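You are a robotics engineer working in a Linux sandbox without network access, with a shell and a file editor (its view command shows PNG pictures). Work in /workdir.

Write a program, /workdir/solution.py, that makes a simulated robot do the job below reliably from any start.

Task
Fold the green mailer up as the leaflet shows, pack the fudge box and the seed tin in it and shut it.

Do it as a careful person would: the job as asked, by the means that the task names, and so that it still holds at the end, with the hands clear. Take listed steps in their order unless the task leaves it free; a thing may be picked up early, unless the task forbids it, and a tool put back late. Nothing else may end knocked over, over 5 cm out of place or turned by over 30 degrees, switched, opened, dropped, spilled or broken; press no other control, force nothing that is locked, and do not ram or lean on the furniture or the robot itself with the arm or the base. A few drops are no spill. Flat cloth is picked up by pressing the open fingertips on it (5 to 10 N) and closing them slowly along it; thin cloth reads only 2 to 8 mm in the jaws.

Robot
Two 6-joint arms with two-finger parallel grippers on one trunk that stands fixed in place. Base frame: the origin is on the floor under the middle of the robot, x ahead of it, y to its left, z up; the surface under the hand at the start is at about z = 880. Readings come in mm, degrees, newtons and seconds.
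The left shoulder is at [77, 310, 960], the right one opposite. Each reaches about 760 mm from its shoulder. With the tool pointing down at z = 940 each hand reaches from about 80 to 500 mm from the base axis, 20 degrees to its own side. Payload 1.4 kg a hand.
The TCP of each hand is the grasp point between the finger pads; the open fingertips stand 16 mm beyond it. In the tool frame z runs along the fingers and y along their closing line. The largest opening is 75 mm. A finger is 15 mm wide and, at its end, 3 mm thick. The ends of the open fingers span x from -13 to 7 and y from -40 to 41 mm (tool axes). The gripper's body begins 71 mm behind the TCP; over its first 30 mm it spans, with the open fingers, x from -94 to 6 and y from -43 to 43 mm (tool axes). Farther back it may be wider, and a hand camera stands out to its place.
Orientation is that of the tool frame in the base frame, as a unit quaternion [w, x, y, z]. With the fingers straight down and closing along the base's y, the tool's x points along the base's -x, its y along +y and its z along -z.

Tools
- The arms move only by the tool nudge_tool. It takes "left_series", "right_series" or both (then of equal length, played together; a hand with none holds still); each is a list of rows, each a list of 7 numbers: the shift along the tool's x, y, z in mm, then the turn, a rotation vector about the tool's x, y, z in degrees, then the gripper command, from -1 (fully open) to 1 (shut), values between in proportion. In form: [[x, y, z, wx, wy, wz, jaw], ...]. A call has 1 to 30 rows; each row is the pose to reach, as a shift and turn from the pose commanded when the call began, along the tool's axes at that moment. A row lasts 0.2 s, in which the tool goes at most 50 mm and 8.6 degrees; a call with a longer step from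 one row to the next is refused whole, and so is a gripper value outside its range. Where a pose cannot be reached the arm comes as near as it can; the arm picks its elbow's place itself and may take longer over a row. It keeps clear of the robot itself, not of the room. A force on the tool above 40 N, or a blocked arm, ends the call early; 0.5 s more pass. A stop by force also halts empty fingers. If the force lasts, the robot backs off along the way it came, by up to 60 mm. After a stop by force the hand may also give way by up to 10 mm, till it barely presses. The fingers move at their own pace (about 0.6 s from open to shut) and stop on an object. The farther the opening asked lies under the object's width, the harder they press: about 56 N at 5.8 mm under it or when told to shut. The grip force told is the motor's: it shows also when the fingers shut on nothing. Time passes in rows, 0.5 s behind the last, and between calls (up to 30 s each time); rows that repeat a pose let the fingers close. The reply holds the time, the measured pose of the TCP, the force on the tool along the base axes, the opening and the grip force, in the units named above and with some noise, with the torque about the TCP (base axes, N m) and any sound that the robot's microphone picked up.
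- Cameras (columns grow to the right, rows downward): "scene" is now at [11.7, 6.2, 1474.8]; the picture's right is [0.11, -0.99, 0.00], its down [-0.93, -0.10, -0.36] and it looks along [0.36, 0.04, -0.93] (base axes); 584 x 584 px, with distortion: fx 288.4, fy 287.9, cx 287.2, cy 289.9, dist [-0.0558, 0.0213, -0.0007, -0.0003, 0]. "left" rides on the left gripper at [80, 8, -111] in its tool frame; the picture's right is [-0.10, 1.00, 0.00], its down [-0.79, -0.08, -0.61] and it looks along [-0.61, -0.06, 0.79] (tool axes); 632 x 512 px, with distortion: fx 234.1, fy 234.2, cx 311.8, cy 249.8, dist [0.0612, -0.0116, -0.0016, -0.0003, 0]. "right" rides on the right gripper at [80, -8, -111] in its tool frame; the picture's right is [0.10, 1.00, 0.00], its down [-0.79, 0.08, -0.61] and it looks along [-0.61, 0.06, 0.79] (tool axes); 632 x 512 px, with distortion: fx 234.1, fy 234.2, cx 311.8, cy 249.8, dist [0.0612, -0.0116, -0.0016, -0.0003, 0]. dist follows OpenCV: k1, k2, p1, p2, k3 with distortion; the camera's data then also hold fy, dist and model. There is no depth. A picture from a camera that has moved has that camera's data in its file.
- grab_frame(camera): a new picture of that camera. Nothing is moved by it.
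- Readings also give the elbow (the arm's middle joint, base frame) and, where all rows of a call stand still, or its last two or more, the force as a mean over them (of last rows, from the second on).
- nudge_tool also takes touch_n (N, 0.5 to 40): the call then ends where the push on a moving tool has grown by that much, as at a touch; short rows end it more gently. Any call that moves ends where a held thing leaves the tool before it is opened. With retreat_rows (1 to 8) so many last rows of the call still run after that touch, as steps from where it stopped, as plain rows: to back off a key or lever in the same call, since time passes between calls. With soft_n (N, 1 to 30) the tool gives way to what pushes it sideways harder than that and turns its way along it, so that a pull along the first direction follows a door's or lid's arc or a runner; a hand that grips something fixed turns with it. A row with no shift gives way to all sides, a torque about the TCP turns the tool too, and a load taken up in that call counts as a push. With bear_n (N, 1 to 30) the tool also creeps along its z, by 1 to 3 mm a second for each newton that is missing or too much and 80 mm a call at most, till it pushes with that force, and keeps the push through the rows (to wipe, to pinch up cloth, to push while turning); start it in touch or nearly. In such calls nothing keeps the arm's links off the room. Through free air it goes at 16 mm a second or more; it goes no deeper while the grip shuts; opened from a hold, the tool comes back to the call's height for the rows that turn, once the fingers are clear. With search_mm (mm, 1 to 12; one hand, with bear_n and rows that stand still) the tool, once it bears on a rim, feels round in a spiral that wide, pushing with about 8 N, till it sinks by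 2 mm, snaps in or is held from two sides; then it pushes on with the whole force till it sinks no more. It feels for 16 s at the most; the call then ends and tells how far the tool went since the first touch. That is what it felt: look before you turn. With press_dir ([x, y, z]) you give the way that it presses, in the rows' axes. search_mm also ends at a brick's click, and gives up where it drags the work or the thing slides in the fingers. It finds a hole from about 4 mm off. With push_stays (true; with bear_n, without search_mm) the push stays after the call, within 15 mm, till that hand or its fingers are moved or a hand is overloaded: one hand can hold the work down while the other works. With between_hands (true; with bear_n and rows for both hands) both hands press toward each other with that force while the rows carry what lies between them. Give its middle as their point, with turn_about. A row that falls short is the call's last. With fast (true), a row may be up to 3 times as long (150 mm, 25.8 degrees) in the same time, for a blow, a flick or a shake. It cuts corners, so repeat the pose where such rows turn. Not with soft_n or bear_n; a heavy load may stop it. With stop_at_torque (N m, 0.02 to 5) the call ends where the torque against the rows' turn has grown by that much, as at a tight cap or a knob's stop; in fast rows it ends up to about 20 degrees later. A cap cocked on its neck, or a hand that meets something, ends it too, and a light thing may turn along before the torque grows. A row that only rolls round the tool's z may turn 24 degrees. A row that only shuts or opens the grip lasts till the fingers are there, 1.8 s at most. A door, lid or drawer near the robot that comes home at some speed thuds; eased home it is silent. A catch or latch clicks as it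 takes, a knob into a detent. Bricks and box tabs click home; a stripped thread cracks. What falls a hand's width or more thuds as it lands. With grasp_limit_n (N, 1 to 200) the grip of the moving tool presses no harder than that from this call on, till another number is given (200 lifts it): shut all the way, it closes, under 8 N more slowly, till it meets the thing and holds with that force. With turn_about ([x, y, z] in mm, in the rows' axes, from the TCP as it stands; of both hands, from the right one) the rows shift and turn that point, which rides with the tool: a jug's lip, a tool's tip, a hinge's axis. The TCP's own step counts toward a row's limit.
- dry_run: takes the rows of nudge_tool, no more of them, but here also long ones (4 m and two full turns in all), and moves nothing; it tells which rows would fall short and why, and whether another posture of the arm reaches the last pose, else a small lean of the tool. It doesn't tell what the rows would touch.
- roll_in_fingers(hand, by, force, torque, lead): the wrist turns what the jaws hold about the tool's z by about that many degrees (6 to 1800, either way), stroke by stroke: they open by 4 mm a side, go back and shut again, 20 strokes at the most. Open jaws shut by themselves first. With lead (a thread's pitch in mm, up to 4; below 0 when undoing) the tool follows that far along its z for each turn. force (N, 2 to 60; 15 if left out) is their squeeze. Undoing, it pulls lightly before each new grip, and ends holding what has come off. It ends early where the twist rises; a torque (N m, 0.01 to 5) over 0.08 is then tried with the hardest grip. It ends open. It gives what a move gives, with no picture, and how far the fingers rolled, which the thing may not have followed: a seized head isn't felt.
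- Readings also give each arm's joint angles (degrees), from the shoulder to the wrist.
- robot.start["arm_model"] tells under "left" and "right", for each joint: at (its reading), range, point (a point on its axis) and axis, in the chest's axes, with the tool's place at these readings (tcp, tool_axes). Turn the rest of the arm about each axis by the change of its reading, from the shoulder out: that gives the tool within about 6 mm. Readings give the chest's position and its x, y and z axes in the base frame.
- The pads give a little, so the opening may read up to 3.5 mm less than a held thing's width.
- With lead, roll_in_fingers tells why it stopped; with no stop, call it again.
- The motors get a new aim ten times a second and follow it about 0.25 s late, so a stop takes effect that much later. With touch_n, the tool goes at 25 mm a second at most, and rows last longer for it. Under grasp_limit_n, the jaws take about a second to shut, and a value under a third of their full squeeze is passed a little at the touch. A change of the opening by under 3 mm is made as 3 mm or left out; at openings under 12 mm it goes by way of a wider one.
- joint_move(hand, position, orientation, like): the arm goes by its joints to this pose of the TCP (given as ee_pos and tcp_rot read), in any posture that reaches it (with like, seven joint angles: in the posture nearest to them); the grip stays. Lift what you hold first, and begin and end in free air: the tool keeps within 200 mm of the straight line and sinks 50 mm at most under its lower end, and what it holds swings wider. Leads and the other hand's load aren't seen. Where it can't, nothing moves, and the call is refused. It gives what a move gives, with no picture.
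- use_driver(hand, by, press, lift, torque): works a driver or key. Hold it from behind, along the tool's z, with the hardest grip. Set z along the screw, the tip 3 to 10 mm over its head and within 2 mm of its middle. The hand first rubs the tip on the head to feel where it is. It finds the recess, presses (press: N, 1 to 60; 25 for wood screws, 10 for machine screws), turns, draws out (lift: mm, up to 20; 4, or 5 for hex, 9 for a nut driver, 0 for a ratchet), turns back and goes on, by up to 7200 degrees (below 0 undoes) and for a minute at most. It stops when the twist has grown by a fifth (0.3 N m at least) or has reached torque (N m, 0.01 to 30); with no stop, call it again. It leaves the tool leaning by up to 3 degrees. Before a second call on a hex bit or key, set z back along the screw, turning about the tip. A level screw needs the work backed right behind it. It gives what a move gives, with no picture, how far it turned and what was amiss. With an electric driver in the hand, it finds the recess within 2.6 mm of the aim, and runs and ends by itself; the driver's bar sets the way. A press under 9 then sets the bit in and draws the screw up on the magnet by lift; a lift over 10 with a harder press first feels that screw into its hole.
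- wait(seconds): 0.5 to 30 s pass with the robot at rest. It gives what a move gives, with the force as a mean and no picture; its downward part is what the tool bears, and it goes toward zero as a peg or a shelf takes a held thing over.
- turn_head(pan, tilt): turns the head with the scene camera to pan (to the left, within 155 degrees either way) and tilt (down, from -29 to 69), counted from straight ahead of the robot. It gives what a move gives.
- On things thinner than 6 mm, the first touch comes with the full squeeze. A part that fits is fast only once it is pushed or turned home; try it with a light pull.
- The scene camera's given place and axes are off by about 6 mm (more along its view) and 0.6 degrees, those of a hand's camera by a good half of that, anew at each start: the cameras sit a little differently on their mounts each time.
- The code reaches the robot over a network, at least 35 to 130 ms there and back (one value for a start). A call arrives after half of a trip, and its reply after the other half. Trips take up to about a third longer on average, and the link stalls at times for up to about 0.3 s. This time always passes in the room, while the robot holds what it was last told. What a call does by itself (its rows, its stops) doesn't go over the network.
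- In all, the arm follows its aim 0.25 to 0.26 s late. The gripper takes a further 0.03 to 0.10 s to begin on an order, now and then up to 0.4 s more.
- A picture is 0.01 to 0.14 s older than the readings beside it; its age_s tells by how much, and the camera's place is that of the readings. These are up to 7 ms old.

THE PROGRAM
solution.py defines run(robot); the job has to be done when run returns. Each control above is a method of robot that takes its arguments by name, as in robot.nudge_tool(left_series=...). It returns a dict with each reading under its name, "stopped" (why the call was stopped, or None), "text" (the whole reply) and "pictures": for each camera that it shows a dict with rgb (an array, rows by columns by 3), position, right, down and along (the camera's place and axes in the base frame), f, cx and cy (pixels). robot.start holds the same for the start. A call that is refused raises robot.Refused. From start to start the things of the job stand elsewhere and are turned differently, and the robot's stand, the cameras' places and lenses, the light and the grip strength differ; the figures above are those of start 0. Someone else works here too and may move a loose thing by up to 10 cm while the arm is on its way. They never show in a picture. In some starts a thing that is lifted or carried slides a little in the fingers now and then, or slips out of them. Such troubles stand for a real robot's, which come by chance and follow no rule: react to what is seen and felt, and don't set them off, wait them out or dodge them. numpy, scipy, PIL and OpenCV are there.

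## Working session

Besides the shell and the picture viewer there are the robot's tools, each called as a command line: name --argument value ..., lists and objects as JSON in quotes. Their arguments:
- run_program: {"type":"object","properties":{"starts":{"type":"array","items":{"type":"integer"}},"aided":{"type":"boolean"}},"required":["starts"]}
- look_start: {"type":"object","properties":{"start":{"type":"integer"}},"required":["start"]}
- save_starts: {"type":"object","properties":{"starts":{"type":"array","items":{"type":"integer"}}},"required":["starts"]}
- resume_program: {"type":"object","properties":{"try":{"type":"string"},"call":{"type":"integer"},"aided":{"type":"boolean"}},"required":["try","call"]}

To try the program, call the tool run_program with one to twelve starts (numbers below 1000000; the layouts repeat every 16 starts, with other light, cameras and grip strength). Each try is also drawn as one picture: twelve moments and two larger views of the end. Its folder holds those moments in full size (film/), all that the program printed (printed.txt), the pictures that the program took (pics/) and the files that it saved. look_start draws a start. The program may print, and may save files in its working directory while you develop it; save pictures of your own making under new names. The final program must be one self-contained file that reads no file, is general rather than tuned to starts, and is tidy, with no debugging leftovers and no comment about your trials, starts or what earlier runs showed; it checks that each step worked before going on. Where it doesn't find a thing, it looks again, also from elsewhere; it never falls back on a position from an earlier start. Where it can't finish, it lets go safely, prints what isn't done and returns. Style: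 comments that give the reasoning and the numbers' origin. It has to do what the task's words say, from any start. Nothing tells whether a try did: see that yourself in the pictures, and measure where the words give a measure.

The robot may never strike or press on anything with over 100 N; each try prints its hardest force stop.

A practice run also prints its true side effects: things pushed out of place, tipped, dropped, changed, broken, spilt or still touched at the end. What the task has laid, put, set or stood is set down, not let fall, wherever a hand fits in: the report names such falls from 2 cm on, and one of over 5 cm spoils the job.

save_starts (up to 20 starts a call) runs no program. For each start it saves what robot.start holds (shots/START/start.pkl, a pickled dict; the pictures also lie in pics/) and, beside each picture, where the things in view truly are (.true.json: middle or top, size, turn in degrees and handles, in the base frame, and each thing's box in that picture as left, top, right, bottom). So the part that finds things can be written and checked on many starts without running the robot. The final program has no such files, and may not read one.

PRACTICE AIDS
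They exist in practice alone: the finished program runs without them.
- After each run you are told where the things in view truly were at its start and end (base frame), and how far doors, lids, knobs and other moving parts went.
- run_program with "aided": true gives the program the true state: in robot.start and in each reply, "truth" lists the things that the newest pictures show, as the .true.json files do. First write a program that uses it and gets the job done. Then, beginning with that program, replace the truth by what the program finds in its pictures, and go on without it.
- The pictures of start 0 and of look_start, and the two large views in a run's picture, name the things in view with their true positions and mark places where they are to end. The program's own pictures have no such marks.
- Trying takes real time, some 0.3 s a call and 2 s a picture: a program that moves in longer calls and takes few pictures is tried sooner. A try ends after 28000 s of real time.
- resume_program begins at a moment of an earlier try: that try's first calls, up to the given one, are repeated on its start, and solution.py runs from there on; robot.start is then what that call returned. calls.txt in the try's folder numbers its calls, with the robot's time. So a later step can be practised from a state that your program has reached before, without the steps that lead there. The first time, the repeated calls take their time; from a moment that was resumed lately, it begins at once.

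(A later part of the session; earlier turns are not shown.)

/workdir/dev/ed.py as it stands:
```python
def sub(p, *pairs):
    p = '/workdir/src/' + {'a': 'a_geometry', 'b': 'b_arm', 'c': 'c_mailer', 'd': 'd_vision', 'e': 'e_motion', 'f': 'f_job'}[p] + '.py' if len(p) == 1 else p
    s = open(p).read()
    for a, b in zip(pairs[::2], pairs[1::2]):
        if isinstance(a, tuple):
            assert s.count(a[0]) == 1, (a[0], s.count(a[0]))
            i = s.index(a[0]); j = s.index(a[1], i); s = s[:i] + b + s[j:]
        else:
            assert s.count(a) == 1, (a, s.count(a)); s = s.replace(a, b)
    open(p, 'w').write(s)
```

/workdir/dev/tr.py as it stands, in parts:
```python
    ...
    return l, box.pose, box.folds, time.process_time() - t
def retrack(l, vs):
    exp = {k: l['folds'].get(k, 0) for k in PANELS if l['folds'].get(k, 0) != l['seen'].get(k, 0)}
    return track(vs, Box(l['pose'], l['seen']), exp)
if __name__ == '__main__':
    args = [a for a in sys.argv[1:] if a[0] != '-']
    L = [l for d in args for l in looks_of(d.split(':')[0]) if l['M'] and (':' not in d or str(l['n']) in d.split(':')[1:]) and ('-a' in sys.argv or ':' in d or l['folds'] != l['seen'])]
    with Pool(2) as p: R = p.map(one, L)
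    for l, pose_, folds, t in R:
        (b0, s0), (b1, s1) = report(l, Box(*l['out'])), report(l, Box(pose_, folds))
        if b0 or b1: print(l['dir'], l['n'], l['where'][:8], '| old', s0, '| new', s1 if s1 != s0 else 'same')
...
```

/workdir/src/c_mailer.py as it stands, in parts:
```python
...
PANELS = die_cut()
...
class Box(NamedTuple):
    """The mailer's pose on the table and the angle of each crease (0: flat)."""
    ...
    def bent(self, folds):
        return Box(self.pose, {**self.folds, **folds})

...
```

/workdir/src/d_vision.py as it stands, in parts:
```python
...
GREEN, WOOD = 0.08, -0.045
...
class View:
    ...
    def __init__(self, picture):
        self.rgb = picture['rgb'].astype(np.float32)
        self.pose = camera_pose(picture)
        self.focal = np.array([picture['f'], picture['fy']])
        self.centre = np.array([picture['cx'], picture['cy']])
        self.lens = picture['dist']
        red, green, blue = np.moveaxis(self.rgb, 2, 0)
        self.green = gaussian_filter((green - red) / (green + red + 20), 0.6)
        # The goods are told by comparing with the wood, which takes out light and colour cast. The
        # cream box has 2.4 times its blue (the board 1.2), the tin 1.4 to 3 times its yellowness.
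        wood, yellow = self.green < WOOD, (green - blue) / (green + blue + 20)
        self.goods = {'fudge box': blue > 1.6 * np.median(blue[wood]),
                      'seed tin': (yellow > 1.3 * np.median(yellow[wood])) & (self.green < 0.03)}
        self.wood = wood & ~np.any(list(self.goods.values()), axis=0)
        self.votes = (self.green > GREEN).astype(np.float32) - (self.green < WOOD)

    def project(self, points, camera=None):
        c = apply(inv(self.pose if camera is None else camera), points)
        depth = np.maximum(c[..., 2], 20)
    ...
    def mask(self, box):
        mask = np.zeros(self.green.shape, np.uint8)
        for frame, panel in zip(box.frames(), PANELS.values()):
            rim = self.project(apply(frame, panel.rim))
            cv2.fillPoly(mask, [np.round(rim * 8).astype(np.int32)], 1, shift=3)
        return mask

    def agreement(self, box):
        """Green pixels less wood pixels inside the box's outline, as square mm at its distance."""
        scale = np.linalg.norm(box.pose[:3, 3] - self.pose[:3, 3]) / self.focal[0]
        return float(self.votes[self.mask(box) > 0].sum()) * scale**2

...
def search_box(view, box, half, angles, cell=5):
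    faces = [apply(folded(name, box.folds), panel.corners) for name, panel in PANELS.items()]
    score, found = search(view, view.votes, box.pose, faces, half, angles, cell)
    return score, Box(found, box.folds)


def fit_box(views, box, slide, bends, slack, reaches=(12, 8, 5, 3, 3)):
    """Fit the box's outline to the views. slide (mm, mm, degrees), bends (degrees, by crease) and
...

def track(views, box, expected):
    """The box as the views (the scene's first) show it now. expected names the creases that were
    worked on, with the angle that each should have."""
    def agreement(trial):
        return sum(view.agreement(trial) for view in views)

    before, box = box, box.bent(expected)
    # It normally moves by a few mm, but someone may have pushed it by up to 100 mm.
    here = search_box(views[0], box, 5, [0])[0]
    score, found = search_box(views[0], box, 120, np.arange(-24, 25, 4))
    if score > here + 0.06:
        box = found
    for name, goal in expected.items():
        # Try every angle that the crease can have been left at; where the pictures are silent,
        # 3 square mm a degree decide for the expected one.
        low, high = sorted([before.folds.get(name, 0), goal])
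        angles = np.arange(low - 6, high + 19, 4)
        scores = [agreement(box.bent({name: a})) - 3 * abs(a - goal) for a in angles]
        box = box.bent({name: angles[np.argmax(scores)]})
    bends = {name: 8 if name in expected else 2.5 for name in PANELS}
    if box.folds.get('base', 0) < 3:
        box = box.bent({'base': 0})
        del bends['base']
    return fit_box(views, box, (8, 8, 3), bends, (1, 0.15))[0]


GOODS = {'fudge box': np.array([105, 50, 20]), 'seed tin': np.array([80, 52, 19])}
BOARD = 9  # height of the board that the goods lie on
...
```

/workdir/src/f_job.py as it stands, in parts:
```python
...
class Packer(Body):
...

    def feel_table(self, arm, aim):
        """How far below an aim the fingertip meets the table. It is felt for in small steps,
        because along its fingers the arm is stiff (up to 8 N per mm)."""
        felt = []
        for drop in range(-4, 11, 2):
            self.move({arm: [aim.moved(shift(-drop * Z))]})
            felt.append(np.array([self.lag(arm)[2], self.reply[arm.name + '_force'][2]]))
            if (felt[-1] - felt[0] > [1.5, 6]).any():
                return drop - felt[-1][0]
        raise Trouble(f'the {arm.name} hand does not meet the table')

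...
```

View /tmp/v.png

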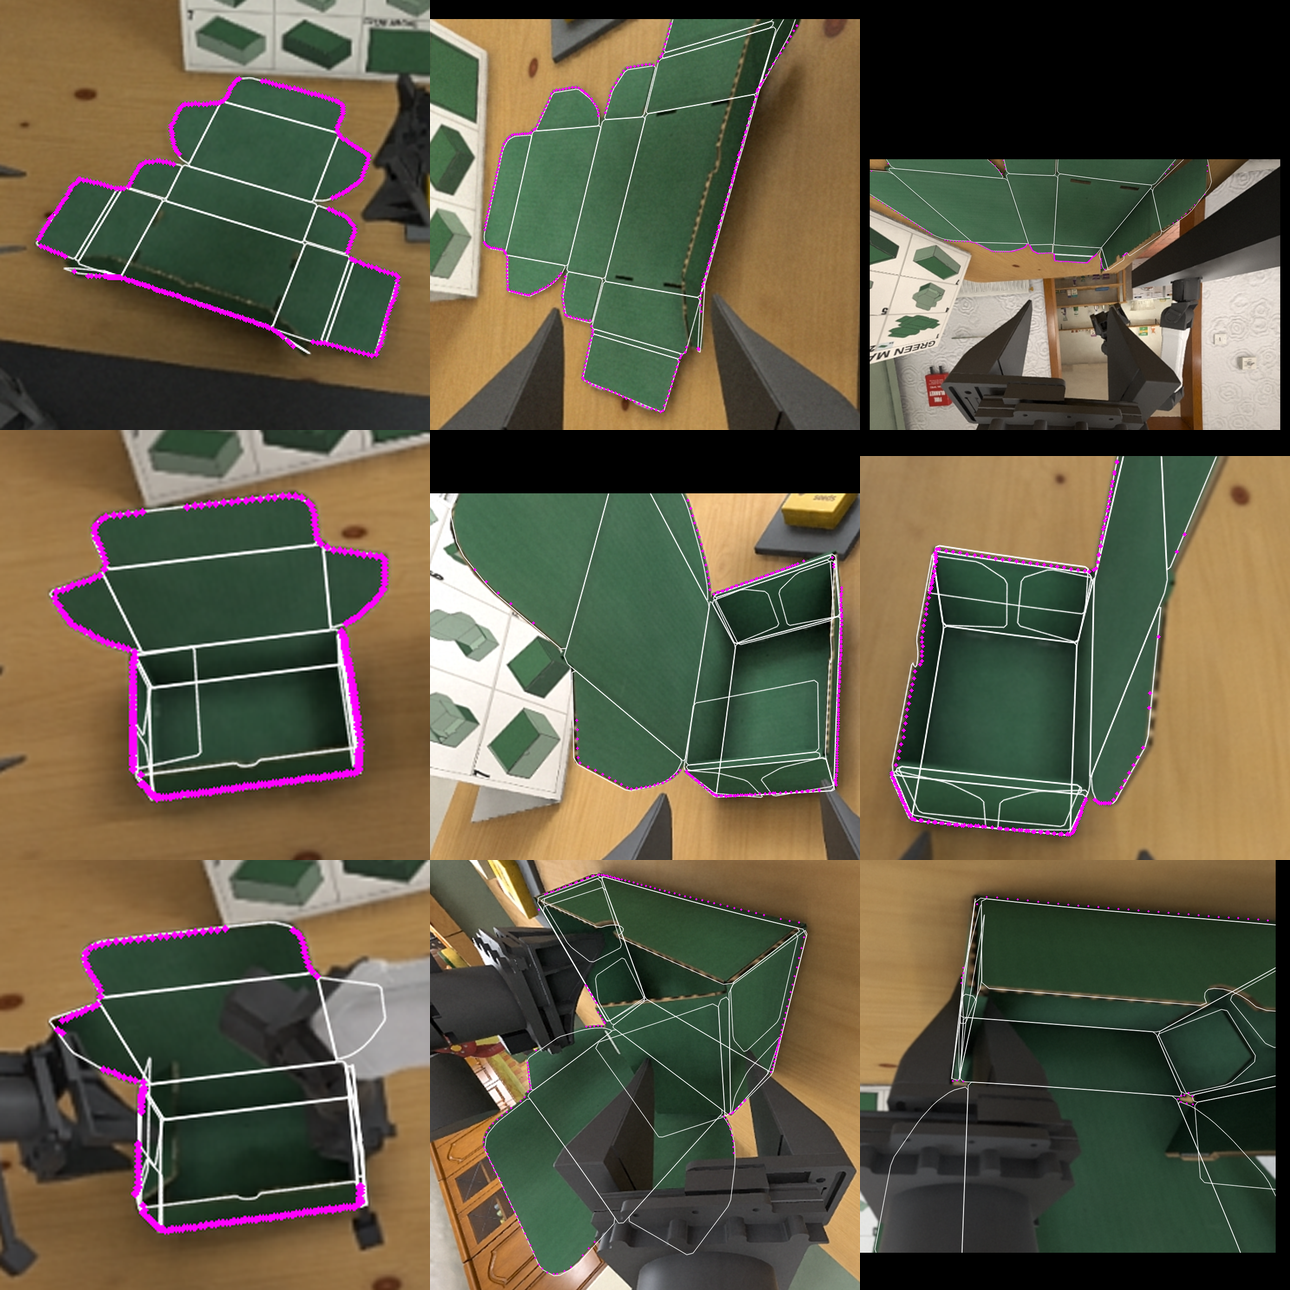

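```bash
cd /workdir/dev; export OMP_NUM_THREADS=1 OPENBLAS_NUM_THREADS=1; cat > e_.py <<'E'
from ed import sub
sub('d', ('def track(views, box, expected):', 'GOODS = {'), '''def track(views, box, guesses):
    """The box as the views (the scene's first) show it now. guesses are sets of fold angles that
    it may have come to, the likeliest first. Each is fitted, and the best fit counts."""
    spans = {name: [folds.get(name, 0) for folds in guesses] for name in PANELS}
    spans = {name: (min(span), max(span)) for name, span in spans.items() if np.ptp(span) > 0}
    bends = {name: 8 if name in spans else 2.5 for name in PANELS}
    cameras = [view.pose for view in views]

    def fit(trial):
        for view, camera in zip(views, cameras):
            view.pose = camera
        if trial.folds.get('base', 0) < 3:
            return fit_box(views, trial.bent({'base': 0}), (8, 8, 3), {**bends, 'base': 0}, (1, 0.15))[0]
        return fit_box(views, trial, (8, 8, 3), bends, (1, 0.15))[0]

    def score(trial, guess):
        # Where the pictures are silent, 3 square mm a degree decide for the guess.
        return (sum(view.agreement(trial) for view in views)
                - 3 * sum(abs(trial.folds.get(name, 0) - guess.get(name, 0)) for name in spans))

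    fits = []
    for guess in guesses:
        trial = Box(box.pose, guess)
        # It normally moves by a few mm, but someone may have pushed it by up to 100 mm.
        here = search_box(views[0], trial, 5, [0])[0]
        elsewhere, found = search_box(views[0], trial, 120, np.arange(-24, 25, 4))
        trial = fit(found if elsewhere > here + 0.06 else trial)
        if spans:
            for name, (low, high) in spans.items():
                angles = [trial.folds[name], *np.arange(low - 6, high + 19, 4)]
                trial = max((trial.bent({name: angle}) for angle in angles),
                            key=lambda trial: score(trial, guess))
            trial = fit(trial)
        fits.append((score(trial, guess) - 400 * len(fits), trial))
    return max(fits, key=lambda fit: fit[0])[1]


''', '''        self.votes = (self.green > GREEN).astype(np.float32) - (self.green < WOOD)
''', '''        self.votes = (self.green > GREEN).astype(np.float32) - (self.green < WOOD)
        # Without the pixels next to an edge, a fit that is a hair off costs nothing.
        self.sure = np.trunc(cv2.blur(self.votes, (3, 3)) * 1.01)
''', 'self.votes[self.mask(box) > 0]', 'self.sure[self.mask(box) > 0]')
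sub('/workdir/dev/tr.py', ('def retrack', 'if __name__'), '''def retrack(l, vs):
    if 'guesses' in l: return track(vs, Box(l['pose'], {}), l['guesses'])
    g = [l['folds']]; f, s = l['folds'], l['seen']
    if f != s: g.append(s)
    for side in ('left', 'right'):
        if f.get(side + ' inner wall') == 99: g.append({**f, side + ' outer wall': 51, side + ' wall top': 35, side + ' inner wall': 62, **({'back': 73} if side == 'right' else {})})
    if f.get('lid') == 90: g.append({**f, 'lid': 42, 'flap': 68})
    return track(vs, Box(l['pose'], {}), g)
''')
E
python3 e_.py; time python3 tr.py 062_start8 062_start5 062_start12 062_start2:197 062_start2:289 062_start14 062_start3 061_start0 060_start0 063_start8 064_start8 065_start8 2>&1 | cut -c1-220
```

```text
062_start8 74 step | old [-0.4 -0.6 -0.4] FR=70/87 | new [ 1.1 -0.9 -0.5] 
062_start8 202 lock_rig | old [ 0.1 -0.7  0.4] BA=91/62 | new [ 0.1 -0.6  0.4] BA=91/62
062_start8 242 lock_lef | old [-1.8 -0.5  0.3] LWT=10/30 | new [-1.8 -0.5  0.3] 
062_start8 348 approach | old [-2.   1.8  0.1] LI=57/28 FL=88/108 | new [-1.8 -0.3  0.1] 
062_start8 362 step | old [-0.7  0.5  0.3] LI=82/29 FL=91/69 | new [0.3 0.3 0.3] 
062_start5 111 step | old [ 0.3 -0.6  0. ] BA=68/27 | new [ 0.4 -0.6  0. ] BA=68/27
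062_start5 176 lock_rig | old [-0.1  0.1  0.4] BA=90/63 | new [-0.2  0.2  0.4] BA=90/63
062_start5 189 step | old [ 0.9  0.1 -0.1]  | new [ 0.8  0.2 -0. ] RWT=64/80
062_start5 216 lock_lef | old [-0.3  0.7 -0.7] LWT=11/36 | new [ 0.2  0.6 -0.6] LWT=21/36
062_start5 231 step | old [ 0.4 -0.4 -0.4] LWT=23/80 LIW=59/99 | new [ 1.2 -0.7 -0.3] 
062_start5 248 lock_lef | old [ 0.1  1.1 -0.5] LWT=26/80 LIW=52/99 | new [-0.2  1.1 -0.4] LWT=30/80 LIW=52/99
062_start5 263 step | old [ 1.1 -0.1 -0.2] LWT=49/81 | new [ 1.2 -0.2 -0.1] 
062_start12 193 step | old [-2.5 -0.2  0.2] RFE=72/88 RBE=70/86 ROW=73/51 RWT=74/29 RIW=124/69 | new [-1.5  0.4  0. ] 
062_start12 212 approach | old [ 0.7 -0.  -0.1] RFE=67/88 RBE=70/107 ROW=97/58 RIW=17/80 | new [-0.3 -0.  -0.1] RFE=73/88 RBE=69/107 RWT=47/32 RIW=120/80
062_start12 217 lock_rig | old [ 1.5 -0.8  0.4] RFE=62/88 RBE=70/88 ROW=96/55 RIW=16/84 | new [ 0.9 -0.6  0.3] RFE=58/88 RBE=70/88 ROW=97/55 RIW=16/84
062_start12 226 step | old [-1.3  0.8  0. ] BA=72/92 RFE=71/87 RBE=42/86 ROW=96/51 RIW=25/69 | new [-1.3  0.5 -0. ] BA=72/92 RWT=41/29
062_start2 197 step | old [-0.  -0.8  0.2] RFE=72/85 ROW=90/51 RWT=99/30 RIW=102/69 | new [ 0.1 -0.9  0.2] 
062_start2 289 step | old [-0.7 -2.4  0.3] LOW=92/54 LWT=102/21 LIW=118/34 RFE=72/85 ROW=92/13 RWT=98/9 RIW=101/68 | new [-0.7 -2.7  0.2] RFE=72/85 ROW=89/13 RWT=98/9 RIW=101/68
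061_start0 181 lock_lef | old [ 2.   3.4 -0.6] LW=13/146 | new [ 1.7 -0.6  0.2] LW=13/146
061_start0 196 step | old [ 0.1 -1.4  0.5] LW=13/63 | new [-0.2 -1.3  0.6] LW=13/63
064_start8 362 step | old [ 0.7 50.8  0.9] LI=62/8 | new [0.8 0.3 0.2] 
065_start8 325 approach | old [0.2 0.1 0.6]  | new [ 0.3 -0.1  0.5] FL=-11/1
62 looks; mean s 2.14
real	1m17.545s
user	2m18.272s
sys	0m0.486s
```

```bash
cd /workdir; for s in 8 5 12 14 2 3; do echo "#### $s"; awk '/^== 0/{f=1;next} /^== 1/{exit} f&&/look .* step/{print; exit} f{print}' runs/062_start$s/log.txt | grep -v 'travel:' | sed -E 's/<counted//; s/raise_front://; s/<raise_front//; s/feel_table/ft/; s/ w[0-9.]+//g; s/^\[([0-9]+) [0-9]+\]/\1/' | cut -c1-170 | awk '/ft:/{l=$0; k++; if(k%2==1) next} {print}' | head -19; done
```

```text
#### 8
   look 32 approach moved[0.5 0.7 0.1] err[ 0.7 -0.4  0.6] 5s
34 ft:989<push_blank l[-204 -77 4] d[-1 0 0] F[-1 1 2]
36 ft:989<push_blank l[-205 -76 1] d[0 -1 -1] F[0 1 7]
38 push_blank:1039 l[-204 -77 2] d[-1 0 0] F[-1 1 0]
39 push_blank:1042 l[-206 -37 2] d[1 -3 0] F[1 -3 0] M[340 182 742]-102
40 push_blank:1043 l[-205 -52 47] d[0 0 0] F[-1 0 -3]
   look 43 push_blank moved[ 0.3 11.6 -4.3] err[1.4 0.3 0.3] 4s
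   look 48 approach moved[-0.8 -0.5  0. ] err[ 0.5 -0.2  0.3] 5s
49 1143 r[-35 82 -5] d[-10 4 10] F[6 -4 26]
50 ft:989 l[-84 -103 9] d[1 1 0] F[1 1 2]
52 ft:989 l[-84 -103 6] d[1 1 0] F[1 0 2]
54 ft:989 l[-83 -104 4] d[0 2 -2] F[-5 -1 21]
55 1146 l[-82 -102 3] d[-1 12 0] F[-3 -5 8]
56 1148 l[-82 -91 5] d[-1 -3 -5] F[0 -9 8] r[-36 79 -5] d[-9 7 11] F[6 2 25]
57 1151 l[-82 -57 116] d[-1 -5 -5] F[2 -10 3] M[351 180 777]-102/32 ROW=3 FR=6 BA=32 LOW=3
58 1154 l[-82 -92 7] d[-1 3 -1] F[1 -3 2] M[341 182 745]-102/3 ROW=1 FR=1 BA=3 LOW=1
59 1156 l[-83 -89 10] d[0 -5 -3] F[1 -9 -1] M[341 182 746]-102/4
60 1157 r[-40 60 0] d[-9 4 11] F[7 -1 27]
61 1158 r[-40 57 -1] d[-1 6 10] F[0 2 21] M[341 182 742]-102/1 FR=11 LI=-2
#### 5
   look 32 approach moved[ 0.1  0.1 -0. ] err[ 1.1 -0.5  0.4] 7s
34 ft:989<push_blank r[206 -79 5] d[-1 2 -1] F[0 -2 1]
36 ft:989<push_blank r[206 -78 1] d[-1 1 -1] F[1 -3 6]
38 push_blank:1039 r[206 -78 2] d[-1 1 0] F[-1 1 -1]
39 push_blank:1042 r[203 -18 4] d[2 -5 -2] F[1 -3 1] M[330 136 742]-71
40 push_blank:1043 r[206 -34 45] d[-1 -1 2] F[-1 0 -3]
   look 43 push_blank moved[ 5.2 19.   7.4] err[ 0.3 -0.8 -0.2] 5s
   look 48 approach moved[ 0.1 -0.4 -0. ] err[ 0.4 -1.2 -0.2] 6s
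49 1143 l[39 83 2] d[6 3 4] F[-2 -1 27]
50 ft:989 r[84 -101 13] d[-1 -1 -1] F[0 0 2]
52 ft:989 r[85 -102 9] d[-2 0 0] F[1 -2 1]
54 ft:989 r[84 -102 7] d[-1 0 -3] F[5 -1 12]
55 1146 r[85 -99 6] d[-2 10 1] F[2 -5 5]
56 1148 l[39 80 2] d[6 6 4] F[-1 4 26] r[86 -90 8] d[-3 -4 -5] F[4 -7 10]
57 1151 r[86 -58 116] d[-3 -4 -1] F[1 -8 1] M[339 139 776]-71/31 BA=31 ROW=4 FR=6 LOW=3
58 1154 r[83 -92 11] d[0 2 0] F[1 -4 1] M[330 136 745]-71/3 BA=3 ROW=1 FR=1 LOW=1
59 1156 r[84 -87 13] d[-1 -6 -2] F[0 -8 -1] M[330 136 746]-71/4
60 1157 l[36 63 8] d[1 2 3] F[0 1 22]
61 1158 l[38 52 1] d[15 9 9] F[-10 5 28] M[330 136 741]-71 BA=7 FR=12
#### 12
   look 33 approach moved[-0.3  1.7 -0. ] err[-2.1  2.  -0. ] 5s
34 1143 l[38 83 0] d[7 3 7] F[-2 -1 23] M[440 82 742]-68
36 ft:989 r[84 -103 17] d[-1 1 -1] F[-1 0 2]
38 ft:989 r[84 -103 13] d[-1 0 -1] F[0 1 1]
40 ft:989 r[83 -104 11] d[0 1 -3] F[1 -3 8]
41 1146 r[83 -95 12] d[0 5 0] F[0 -5 1]
42 1148 l[40 71 0] d[5 15 7] F[0 0 22] r[86 -92 11] d[-3 -2 -4] F[2 -7 7]
43 1151 r[86 -59 124] d[-3 -3 -6] F[1 -11 3] M[450 86 777]-68/32 LOW=2 BA=32 FR=6 ROW=3
44 1154 r[83 -89 15] d[0 -1 0] F[0 -5 2] M[441 83 751]-68/8 BA=8 FR=1
45 1156 r[85 -84 18] d[-2 -11 -4] F[1 -2 -1] M[441 83 751]-68/9
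46 1157 l[38 63 5] d[-1 2 6] F[0 0 20]
47 1158 l[37 55 0] d[15 6 9] F[-8 4 28] M[441 82 747]-68/4 FR=13 ROW=1
48 1160 r[87 -72 52] d[-4 -13 -2] F[-1 -3 -4] M[442 82 751]-68/9 BA=10 FR=34
49 1162 l[39 59 -1] d[14 3 8] F[-6 1 27] r[90 -28 36] d[-5 12 7] F[0 -6 7] M[441 81 741]-68 LOW=0 BA=1 FR=132
50 1168 r[90 -27 34] d[-5 14 6] F[2 -10 13] RFE=-2 FR=136
51 1168 r[87 -27 32] d[-3 16 4] F[4 -9 18] RFE=-6 FR=138
52 1169 r[87 -27 32] d[-3 16 5] F[3 -10 17]
53 1170 r[84 -76 99] d[1 1 1] F[0 1 -2] RFE=-1 FR=79
54 1172 l[52 63 55] d[1 -1 3] F[-1 -1 -2] M[440 82 747]-68/5 BA=5
#### 14
   look 33 approach moved[ 0.5  0.1 -0.1] err[-0.6 -0.3 -0.7] 5s
34 1143 l[-7 84 1] d[7 2 6] F[-1 -1 24] M[367 2 742]-93
36 ft:989 r[39 -101 10] d[-1 0 1] F[0 0 1]
38 ft:989 r[39 -102 6] d[-1 0 1] F[2 -1 4]
40 ft:989 r[39 -102 3] d[-1 0 0] F[0 0 2]
42 ft:989 r[35 -99 1] d[3 -2 -3] F[2 0 4]
43 1146 r[35 -96 2] d[3 7 -1] F[3 -6 6]
44 1148 l[-7 80 0] d[7 6 7] F[-2 3 24] r[33 -94 1] d[5 0 -4] F[10 -10 21]
!! raise the front wall: the finger has slipped off the edge
45 1151 r[35 -25 121] d[3 -37 -12] F[-1 0 -3] M[367 1 742]-93
46 release:841 l[-39 103 54] d[0 1 0] F[1 1 -1]
47 release:841 r[80 -65 153] d[0 0 3] F[-1 0 -1]
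   look 52 step moved[-0.7 -1.3  0.1] err[-2.3 -1.6 -0.6] TILT=0/0 FR=-1/-0 BA=0/0 LFE=-1/-0 RFE=-1/-0 5s
#### 2
   look 33 approach moved[ 0.7 -0.6 -0.1] err[-1.8 -0.3 -0.4] 4s
34 1143 l[-10 85 0] d[10 1 6] F[-6 -1 26] M[428 110 742]-31
36 ft:989 r[39 -103 15] d[-1 0 -2] F[0 0 1]
38 ft:989 r[39 -103 10] d[-1 0 -2] F[-1 0 1]
40 ft:989 r[37 -103 10] d[1 0 -5] F[-2 -4 7]
41 1146 r[37 -93 11] d[1 3 -1] F[-2 -6 1]
42 1148 l[-10 82 -1] d[10 4 7] F[-6 3 26] r[39 -91 11] d[-1 -4 -5] F[1 -8 2]
!! raise the front wall: the finger has slipped off the edge
43 1151 r[43 -34 129] d[-5 -29 -11] F[-3 -7 -2] M[428 110 743]-31/1
44 release:841 l[-38 90 56] d[-1 0 1] F[3 2 -1] M[439 117 744]-32/2 BA=2
45 release:841 r[38 -63 122] d[1 0 1] F[-2 -2 -1]
   look 50 step moved[ 6.  11.3 -0.3] err[-1.6 -0.7  0.4] TILT=0/0 FR=5/0 BA=1/2 LFE=1/-0 RFE=1/-0 5s
#### 3
   look 33 approach moved[-0.3  0.1 -0. ] err[0.9 1.  0.2] 5s
34 1143 l[-7 82 2] d[7 4 4] F[-3 -1 29] M[331 84 742]-59
36 ft:989 r[38 -101 12] d[0 -1 -1] F[0 1 1]
38 ft:989 r[38 -101 8] d[0 0 -1] F[0 0 2]
40 ft:989 r[38 -102 6] d[0 0 -4] F[3 -1 11]
41 1146 r[38 -94 6] d[0 4 0] F[1 -4 2]
42 1148 l[-7 79 2] d[7 7 4] F[-3 3 27] r[39 -91 7] d[-1 -3 -5] F[0 -8 5]
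!! raise the front wall: the finger has slipped off the edge
43 1151 r[38 -25 125] d[0 -37 -11] F[-1 -2 -1]
44 release:841 l[-34 101 55] d[0 2 1] F[0 0 -3] M[338 81 742]-59
45 release:841 r[78 -64 162] d[-1 0 2] F[0 0 -2]
   look 50 step moved[ 5.6  5.1 -0. ] err[0.3 1.7 0.2] TILT=0/0 FR=-1/-0 BA=1/0 LFE=0/1 RFE=0/0 5s
```

```bash
cd /workdir; for d in runs/05[6-9]* runs/06[0-2]*; do echo "## $d"; grep -E 'raise_front' $d/log.txt | grep -v 'travel:\|release' | sed -E 's/<counted//; s/raise_front://; s/<raise_front//; s/feel_table/ft/; s/ w[0-9.]+//g; s/^\[([0-9]+) [0-9]+\]/\1/' | awk '{a[NR]=$0} END{for(i=3;i<=NR;i++) if (a[i] ~ /[lr]\[-?[0-9]+ -?[0-9]+ 1[0-3][0-9]\]/ && a[i-1] ~ /[lr]\[-?[0-9]+ -[89][0-9] /) {print a[i-3]; print a[i-1]; print a[i]}}' | cut -c1-120 | head -6; done 2>&1 | head -90
```

```text
## runs/056_start5
## runs/057_start5
## runs/058_start0
59 ft:985 r[55 -109 5] d[1 2 -3] F[11 -6 22]
61 1124 l[-6 77 1] d[6 9 5] F[-5 2 26] r[50 -90 7] d[6 -7 -8] F[1 -10 8]
62 1126 r[58 -32 127] d[-2 -36 -18] F[0 0 -2]
86 ft:985 r[55 -108 5] d[1 1 -3] F[12 -7 26]
88 1124 l[-6 77 0] d[6 9 6] F[-4 3 27] r[49 -90 7] d[7 -7 -7] F[1 -10 9]
89 1126 r[58 -32 126] d[-2 -35 -17] F[0 -1 -2]
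## runs/058_start11
## runs/058_start4
## runs/058_start5
52 ft:985 r[80 -106 7] d[0 2 -2] F[5 0 10]
54 1124 l[33 78 1] d[7 8 6] F[-4 2 26] r[81 -89 7] d[-1 -5 -5] F[6 -8 16]
55 1126 r[82 -59 114] d[-2 -5 -2] F[0 -5 0] M[336 138 775]-78/30 BA=30 ROW=3 FR=6 LOW=3
## runs/059_start0
39 ft:987 r[39 -103 6] d[-1 1 -2] F[3 -1 9]
41 1140 l[-6 80 2] d[6 6 4] F[1 4 26] r[39 -89 7] d[0 -4 -4] F[6 -11 11]
42 1143 r[40 -57 115] d[-2 -5 -2] F[1 -9 0] M[362 95 776]-75/31 LOW=4 BA=31 FR=6 ROW=3
## runs/059_start13
40 ft:987 r[38 -102 7] d[0 0 -4] F[2 -1 5]
42 1140 l[-3 78 0] d[3 8 6] F[-2 1 24] r[38 -87 8] d[0 -6 -5] F[2 -8 4]
43 1143 r[40 -55 119] d[-2 -7 -5] F[4 -10 3] M[476 217 776]-88/32 FR=6 ROW=3 LOW=3 BA=31
## runs/059_start4
40 ft:987 r[40 -102 12] d[-2 0 -4] F[1 -2 6]
42 1140 l[-6 81 -1] d[6 5 7] F[0 3 24] r[41 -90 14] d[-3 -5 -5] F[-1 -13 2]
43 1143 r[41 -57 125] d[-3 -6 -6] F[1 -12 2] M[494 171 777]-62/32 LOW=3 BA=32 FR=6 ROW=3
## runs/059_start8
91 ft:987 l[-83 -102 5] d[0 0 -1] F[-4 0 15]
93 1140 l[-82 -91 5] d[-1 -3 -5] F[-4 -6 15] r[-36 79 -5] d[-9 7 11] F[4 2 27]
94 1143 l[-82 -58 116] d[-1 -4 -3] F[-1 -6 0] M[341 182 776]-98/31 ROW=3 FR=6 BA=31 LOW=3
## runs/060_start0
## runs/061_start0
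## runs/062_start12
40 ft:989 r[83 -104 11] d[0 1 -3] F[1 -3 8]
42 1148 l[40 71 0] d[5 15 7] F[0 0 22] r[86 -92 11] d[-3 -2 -4] F[2 -7 7]
43 1151 r[86 -59 124] d[-3 -3 -6] F[1 -11 3] M[450 86 777]-68/32 LOW=2 BA=32 FR=6 ROW=3
## runs/062_start14
42 ft:989 r[35 -99 1] d[3 -2 -3] F[2 0 4]
44 1148 l[-7 80 0] d[7 6 7] F[-2 3 24] r[33 -94 1] d[5 0 -4] F[10 -10 21]
45 1151 r[35 -25 121] d[3 -37 -12] F[-1 0 -3] M[367 1 742]-93
## runs/062_start2
40 ft:989 r[37 -103 10] d[1 0 -5] F[-2 -4 7]
42 1148 l[-10 82 -1] d[10 4 7] F[-6 3 26] r[39 -91 11] d[-1 -4 -5] F[1 -8 2]
43 1151 r[43 -34 129] d[-5 -29 -11] F[-3 -7 -2] M[428 110 743]-31/1
62 ft:989 r[37 -102 10] d[2 0 -5] F[-1 -3 7]
64 1148 l[-10 79 -1] d[10 7 7] F[-7 2 26] r[39 -90 11] d[-1 -5 -6] F[5 -1 2]
65 1151 r[40 -49 126] d[-1 -13 -8] F[-3 -10 0] M[446 128 781]-31/36 LOW=4 FR=6 BA=36 ROW=3
## runs/062_start3
40 ft:989 r[38 -102 6] d[0 0 -4] F[3 -1 11]
42 1148 l[-7 79 2] d[7 7 4] F[-3 3 27] r[39 -91 7] d[-1 -3 -5] F[0 -8 5]
43 1151 r[38 -25 125] d[0 -37 -11] F[-1 -2 -1]
62 ft:989 r[37 -102 6] d[1 0 -4] F[3 -4 10]
64 1148 l[-7 80 2] d[7 6 4] F[-4 5 27] r[38 -91 7] d[0 -3 -5] F[1 -8 4]
65 1151 r[39 -59 118] d[0 -3 -4] F[0 -8 0] M[347 86 777]-59/32 LOW=3 BA=32 FR=6 ROW=3
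## runs/062_start5
54 ft:989 r[84 -102 7] d[-1 0 -3] F[5 -1 12]
56 1148 l[39 80 2] d[6 6 4] F[-1 4 26] r[86 -90 8] d[-3 -4 -5] F[4 -7 10]
57 1151 r[86 -58 116] d[-3 -4 -1] F[1 -8 1] M[339 139 776]-71/31 BA=31 ROW=4 FR=6 LOW=3
## runs/062_start8
54 ft:989 l[-83 -104 4] d[0 2 -2] F[-5 -1 21]
56 1148 l[-82 -91 5] d[-1 -3 -5] F[0 -9 8] r[-36 79 -5] d[-9 7 11] F[6 2 25]
57 1151 l[-82 -57 116] d[-1 -5 -5] F[2 -10 3] M[351 180 777]-102/32 ROW=3 FR=6 BA=32 LOW=3
```

```bash
cd /workdir; for s in 3 2 14 5; do echo "#### $s"; awk '/^== 0/{f=1;next} /^== 1/{exit} f&&/look .* step/{g++} f&&(g>=1||FILENAME~/start5/){print}' runs/062_start$s/log.txt | grep -v 'travel:' | sed -E 's/<counted//; s/raise_front://; s/<raise_front//; s/feel_table/ft/; s/ w[0-9.]+//g; s/^\[([0-9]+) [0-9]+\]/\1/' | grep -v 'ft:\|push_blank\|approach' | cut -c1-150 | tail -n 14; done
```

```text
#### 3
56 1143 l[-7 83 2] d[7 3 4] F[-3 -1 29]
63 1146 r[38 -94 7] d[0 5 0] F[1 -2 2]
64 1148 l[-7 80 2] d[7 6 4] F[-4 5 27] r[38 -91 7] d[0 -3 -5] F[1 -8 4]
65 1151 r[39 -59 118] d[0 -3 -4] F[0 -8 0] M[347 86 777]-59/32 LOW=3 BA=32 FR=6 ROW=3
66 1154 r[38 -93 10] d[0 3 -1] F[0 -5 3] M[339 81 746]-59/4 LOW=1 BA=4 FR=2 ROW=1
67 1156 r[38 -89 12] d[0 -5 -3] F[0 -9 -1]
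68 1157 l[-14 62 7] d[6 3 3] F[-4 2 25] M[340 81 746]-59/4
!! raise the front wall: stopped in row 3 (left hand): the force on the tool passed its limit at 46 N (the readings are from after the stop); the comm
69 1158 l[-7 62 8] d[0 0 0] F[-6 1 15] M[342 79 741]-58 BA=7 FR=-0
   >> stopped in row 3 (left hand): the force on the tool passed its limit at 46 N (the readings are from after the stop); the commanded pose is now t
70 release:841 l[-50 65 52] d[6 5 8] F[2 0 -2] M[341 79 742]-58
71 release:841 r[78 -127 55] d[-1 31 5] F[1 1 -2] M[338 77 746]-58/4
   look 77 step moved[ 2.8 -3.4  0.6] err[ 0.   0.2 -0.3] TILT=0/0 FR=4/-0 BA=6/7 LFE=2/1 RFE=2/0 5s
FAILED RuntimeError: no more goes ['step:1666', 'step:904', 'counted:1664']
#### 2
65 1151 r[40 -49 126] d[-1 -13 -8] F[-3 -10 0] M[446 128 781]-31/36 LOW=4 FR=6 BA=36 ROW=3
66 1154 r[37 -91 15] d[1 0 -2] F[-3 -6 1] M[440 118 752]-32/9 LOW=2 FR=1 BA=9
67 1156 r[40 -81 19] d[-2 -13 -5] F[1 -5 -1]
68 1157 l[-8 60 5] d[8 4 6] F[-5 1 27] M[440 118 753]-31/10
69 1158 l[-9 55 2] d[9 7 7] F[-7 3 26] M[440 117 742]-31 FR=27 ROW=1
70 1160 r[42 -67 51] d[-4 -17 -3] F[1 -2 -4] FR=53
71 1162 l[-9 58 1] d[9 5 6] F[-5 -1 26] r[43 -14 41] d[-4 -2 -1] F[-2 -10 10] M[440 117 741]-31 RFE=-7 LOW=0 FR=139 BA=5 LFE=-7
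72 1168 r[43 -12 38] d[-4 -1 -2] F[1 -5 11] RFE=-15 FR=143 LFE=-15
73 1168 r[43 -11 35] d[-3 0 -3] F[2 -4 14] RFE=-23 FR=145 LFE=-23
74 1168 r[43 -9 32] d[-3 1 -3] F[0 -8 15] RFE=-34 FR=149 LFE=-34
75 1169 r[43 -8 30] d[-3 -1 -2] F[1 -6 12] RFE=-45 FR=152 LFE=-48
76 1170 r[38 -75 95] d[2 -1 2] F[1 1 -1] RFE=-22 FR=87 LFE=-23
77 1172 l[-1 63 55] d[1 0 2] F[1 0 -2] M[432 122 751]-32/8 BA=8
   look 82 step moved[-7.5 -0.3  0.2] err[-0.9 -1.1  0.7] TILT=8/0 FR=87/87 BA=9/8 LFE=-21/-23 RFE=-22/-22 5s
#### 14
   look 52 step moved[-0.7 -1.3  0.1] err[-2.3 -1.6 -0.6] TILT=0/0 FR=-1/-0 BA=0/0 LFE=-1/-0 RFE=-1/-0 5s
58 1143 l[-8 82 1] d[8 4 6] F[-2 -1 24]
!! raise the front wall: the right hand does not meet the table
67 release:841 l[-38 101 52] d[-1 3 2] F[0 -1 -2] M[368 1 742]-93
68 release:841 r[36 -103 4] d[2 1 0] F[-1 2 -5] M[368 1 741]-93
   look 73 step moved[-0.7 -0.9 -0. ] err[-2.3 -2.2 -0.6] TILT=0/0 FR=-1/0 BA=-0/-0 LFE=-1/0 RFE=-0/0 7s
FAILED RuntimeError: no more goes ['step:1666', 'step:904', 'counted:1664']
#### 5
57 1151 r[86 -58 116] d[-3 -4 -1] F[1 -8 1] M[339 139 776]-71/31 BA=31 ROW=4 FR=6 LOW=3
58 1154 r[83 -92 11] d[0 2 0] F[1 -4 1] M[330 136 745]-71/3 BA=3 ROW=1 FR=1 LOW=1
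59 1156 r[84 -87 13] d[-1 -6 -2] F[0 -8 -1] M[330 136 746]-71/4
60 1157 l[36 63 8] d[1 2 3] F[0 1 22]
61 1158 l[38 52 1] d[15 9 9] F[-10 5 28] M[330 136 741]-71 BA=7 FR=12
62 1160 r[86 -70 48] d[-3 -14 -1] F[0 -6 -4] M[331 135 741]-70 FR=49
63 1162 l[39 55 0] d[14 6 8] F[-5 1 30] r[88 -13 44] d[-3 -3 -1] F[2 -5 11] BA=2 FR=140 RFE=-9 LFE=-9
64 1168 r[86 -12 41] d[-1 -1 -1] F[3 -8 11] FR=144 RFE=-19 LFE=-19
65 1168 r[85 -11 38] d[0 0 -2] F[2 -8 14] FR=147 RFE=-28 LFE=-28
66 1168 r[84 -9 34] d[0 0 -2] F[4 -8 17] FR=152 RFE=-42 LFE=-42
67 1169 r[84 -8 33] d[0 -1 -1] F[0 -4 10] FR=154 RFE=-55 LFE=-55
68 1170 r[85 -75 96] d[0 0 2] F[0 1 -3] FR=88 RFE=-27
69 1172 l[51 62 55] d[2 -1 2] F[-1 -1 -1] M[331 136 747]-70/4 BA=5
   look 74 step moved[-0.  -0.3  0.8] err[ 0.  -2.4 -0.4] TILT=5/0 FR=87/88 BA=6/5 LFE=-27/-27 RFE=-26/-27 5s
```

```bash
cd /workdir; ls; wc -l src/*; ls dev; ls runs | tail -20
```

```text
dev
pics
runs
shots
solution.py
src
start0
v
  112 src/a_geometry.py
  155 src/b_arm.py
  101 src/c_mailer.py
  302 src/d_vision.py
  186 src/e_motion.py
  771 src/f_job.py
 1627 total
c1.pkl
c2.pkl
c5.pkl
c6.pkl
c7.pkl
camlib.py
clear.py
core.py
e_.py
ed.py
fake.py
fing.py
fit0.py
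fit1.py
fviews.pkl
g1.py
g1x.py
g2.py
g2x.py
g3.py
g4.py
g5.py
g6.py
geo.py
k1.pkl
k1.py
k2.py
kin.py
lab.py
lg
mk.py
mont.py
mot.py
o1.py
o10.py
o11.pkl
o11.py
o12.py
o13.py
o14.pkl
o14.py
o15.py
o16.py
o17.py
o18.py
o19.py
o2.py
o20.py
o21.py
o3.pkl
o3.py
o4.py
o5.py
o6.py
o7.py
o8.py
o9.py
off.py
old
opt.py
plan.py
plan_views.py
probe1.py
probe2.py
setup.py
sm
steps.py
stiff.py
tips.py
top.py
tr.py
tv.py
vis.py
wrap.py
x1.py
x2.py
057_start5
058_start0
058_start11
058_start4
058_start5
059_start0
059_start13
059_start4
059_start8
060_start0
061_start0
062_start12
062_start14
062_start2
062_start3
062_start5
062_start8
063_start8
064_start8
065_start8
```

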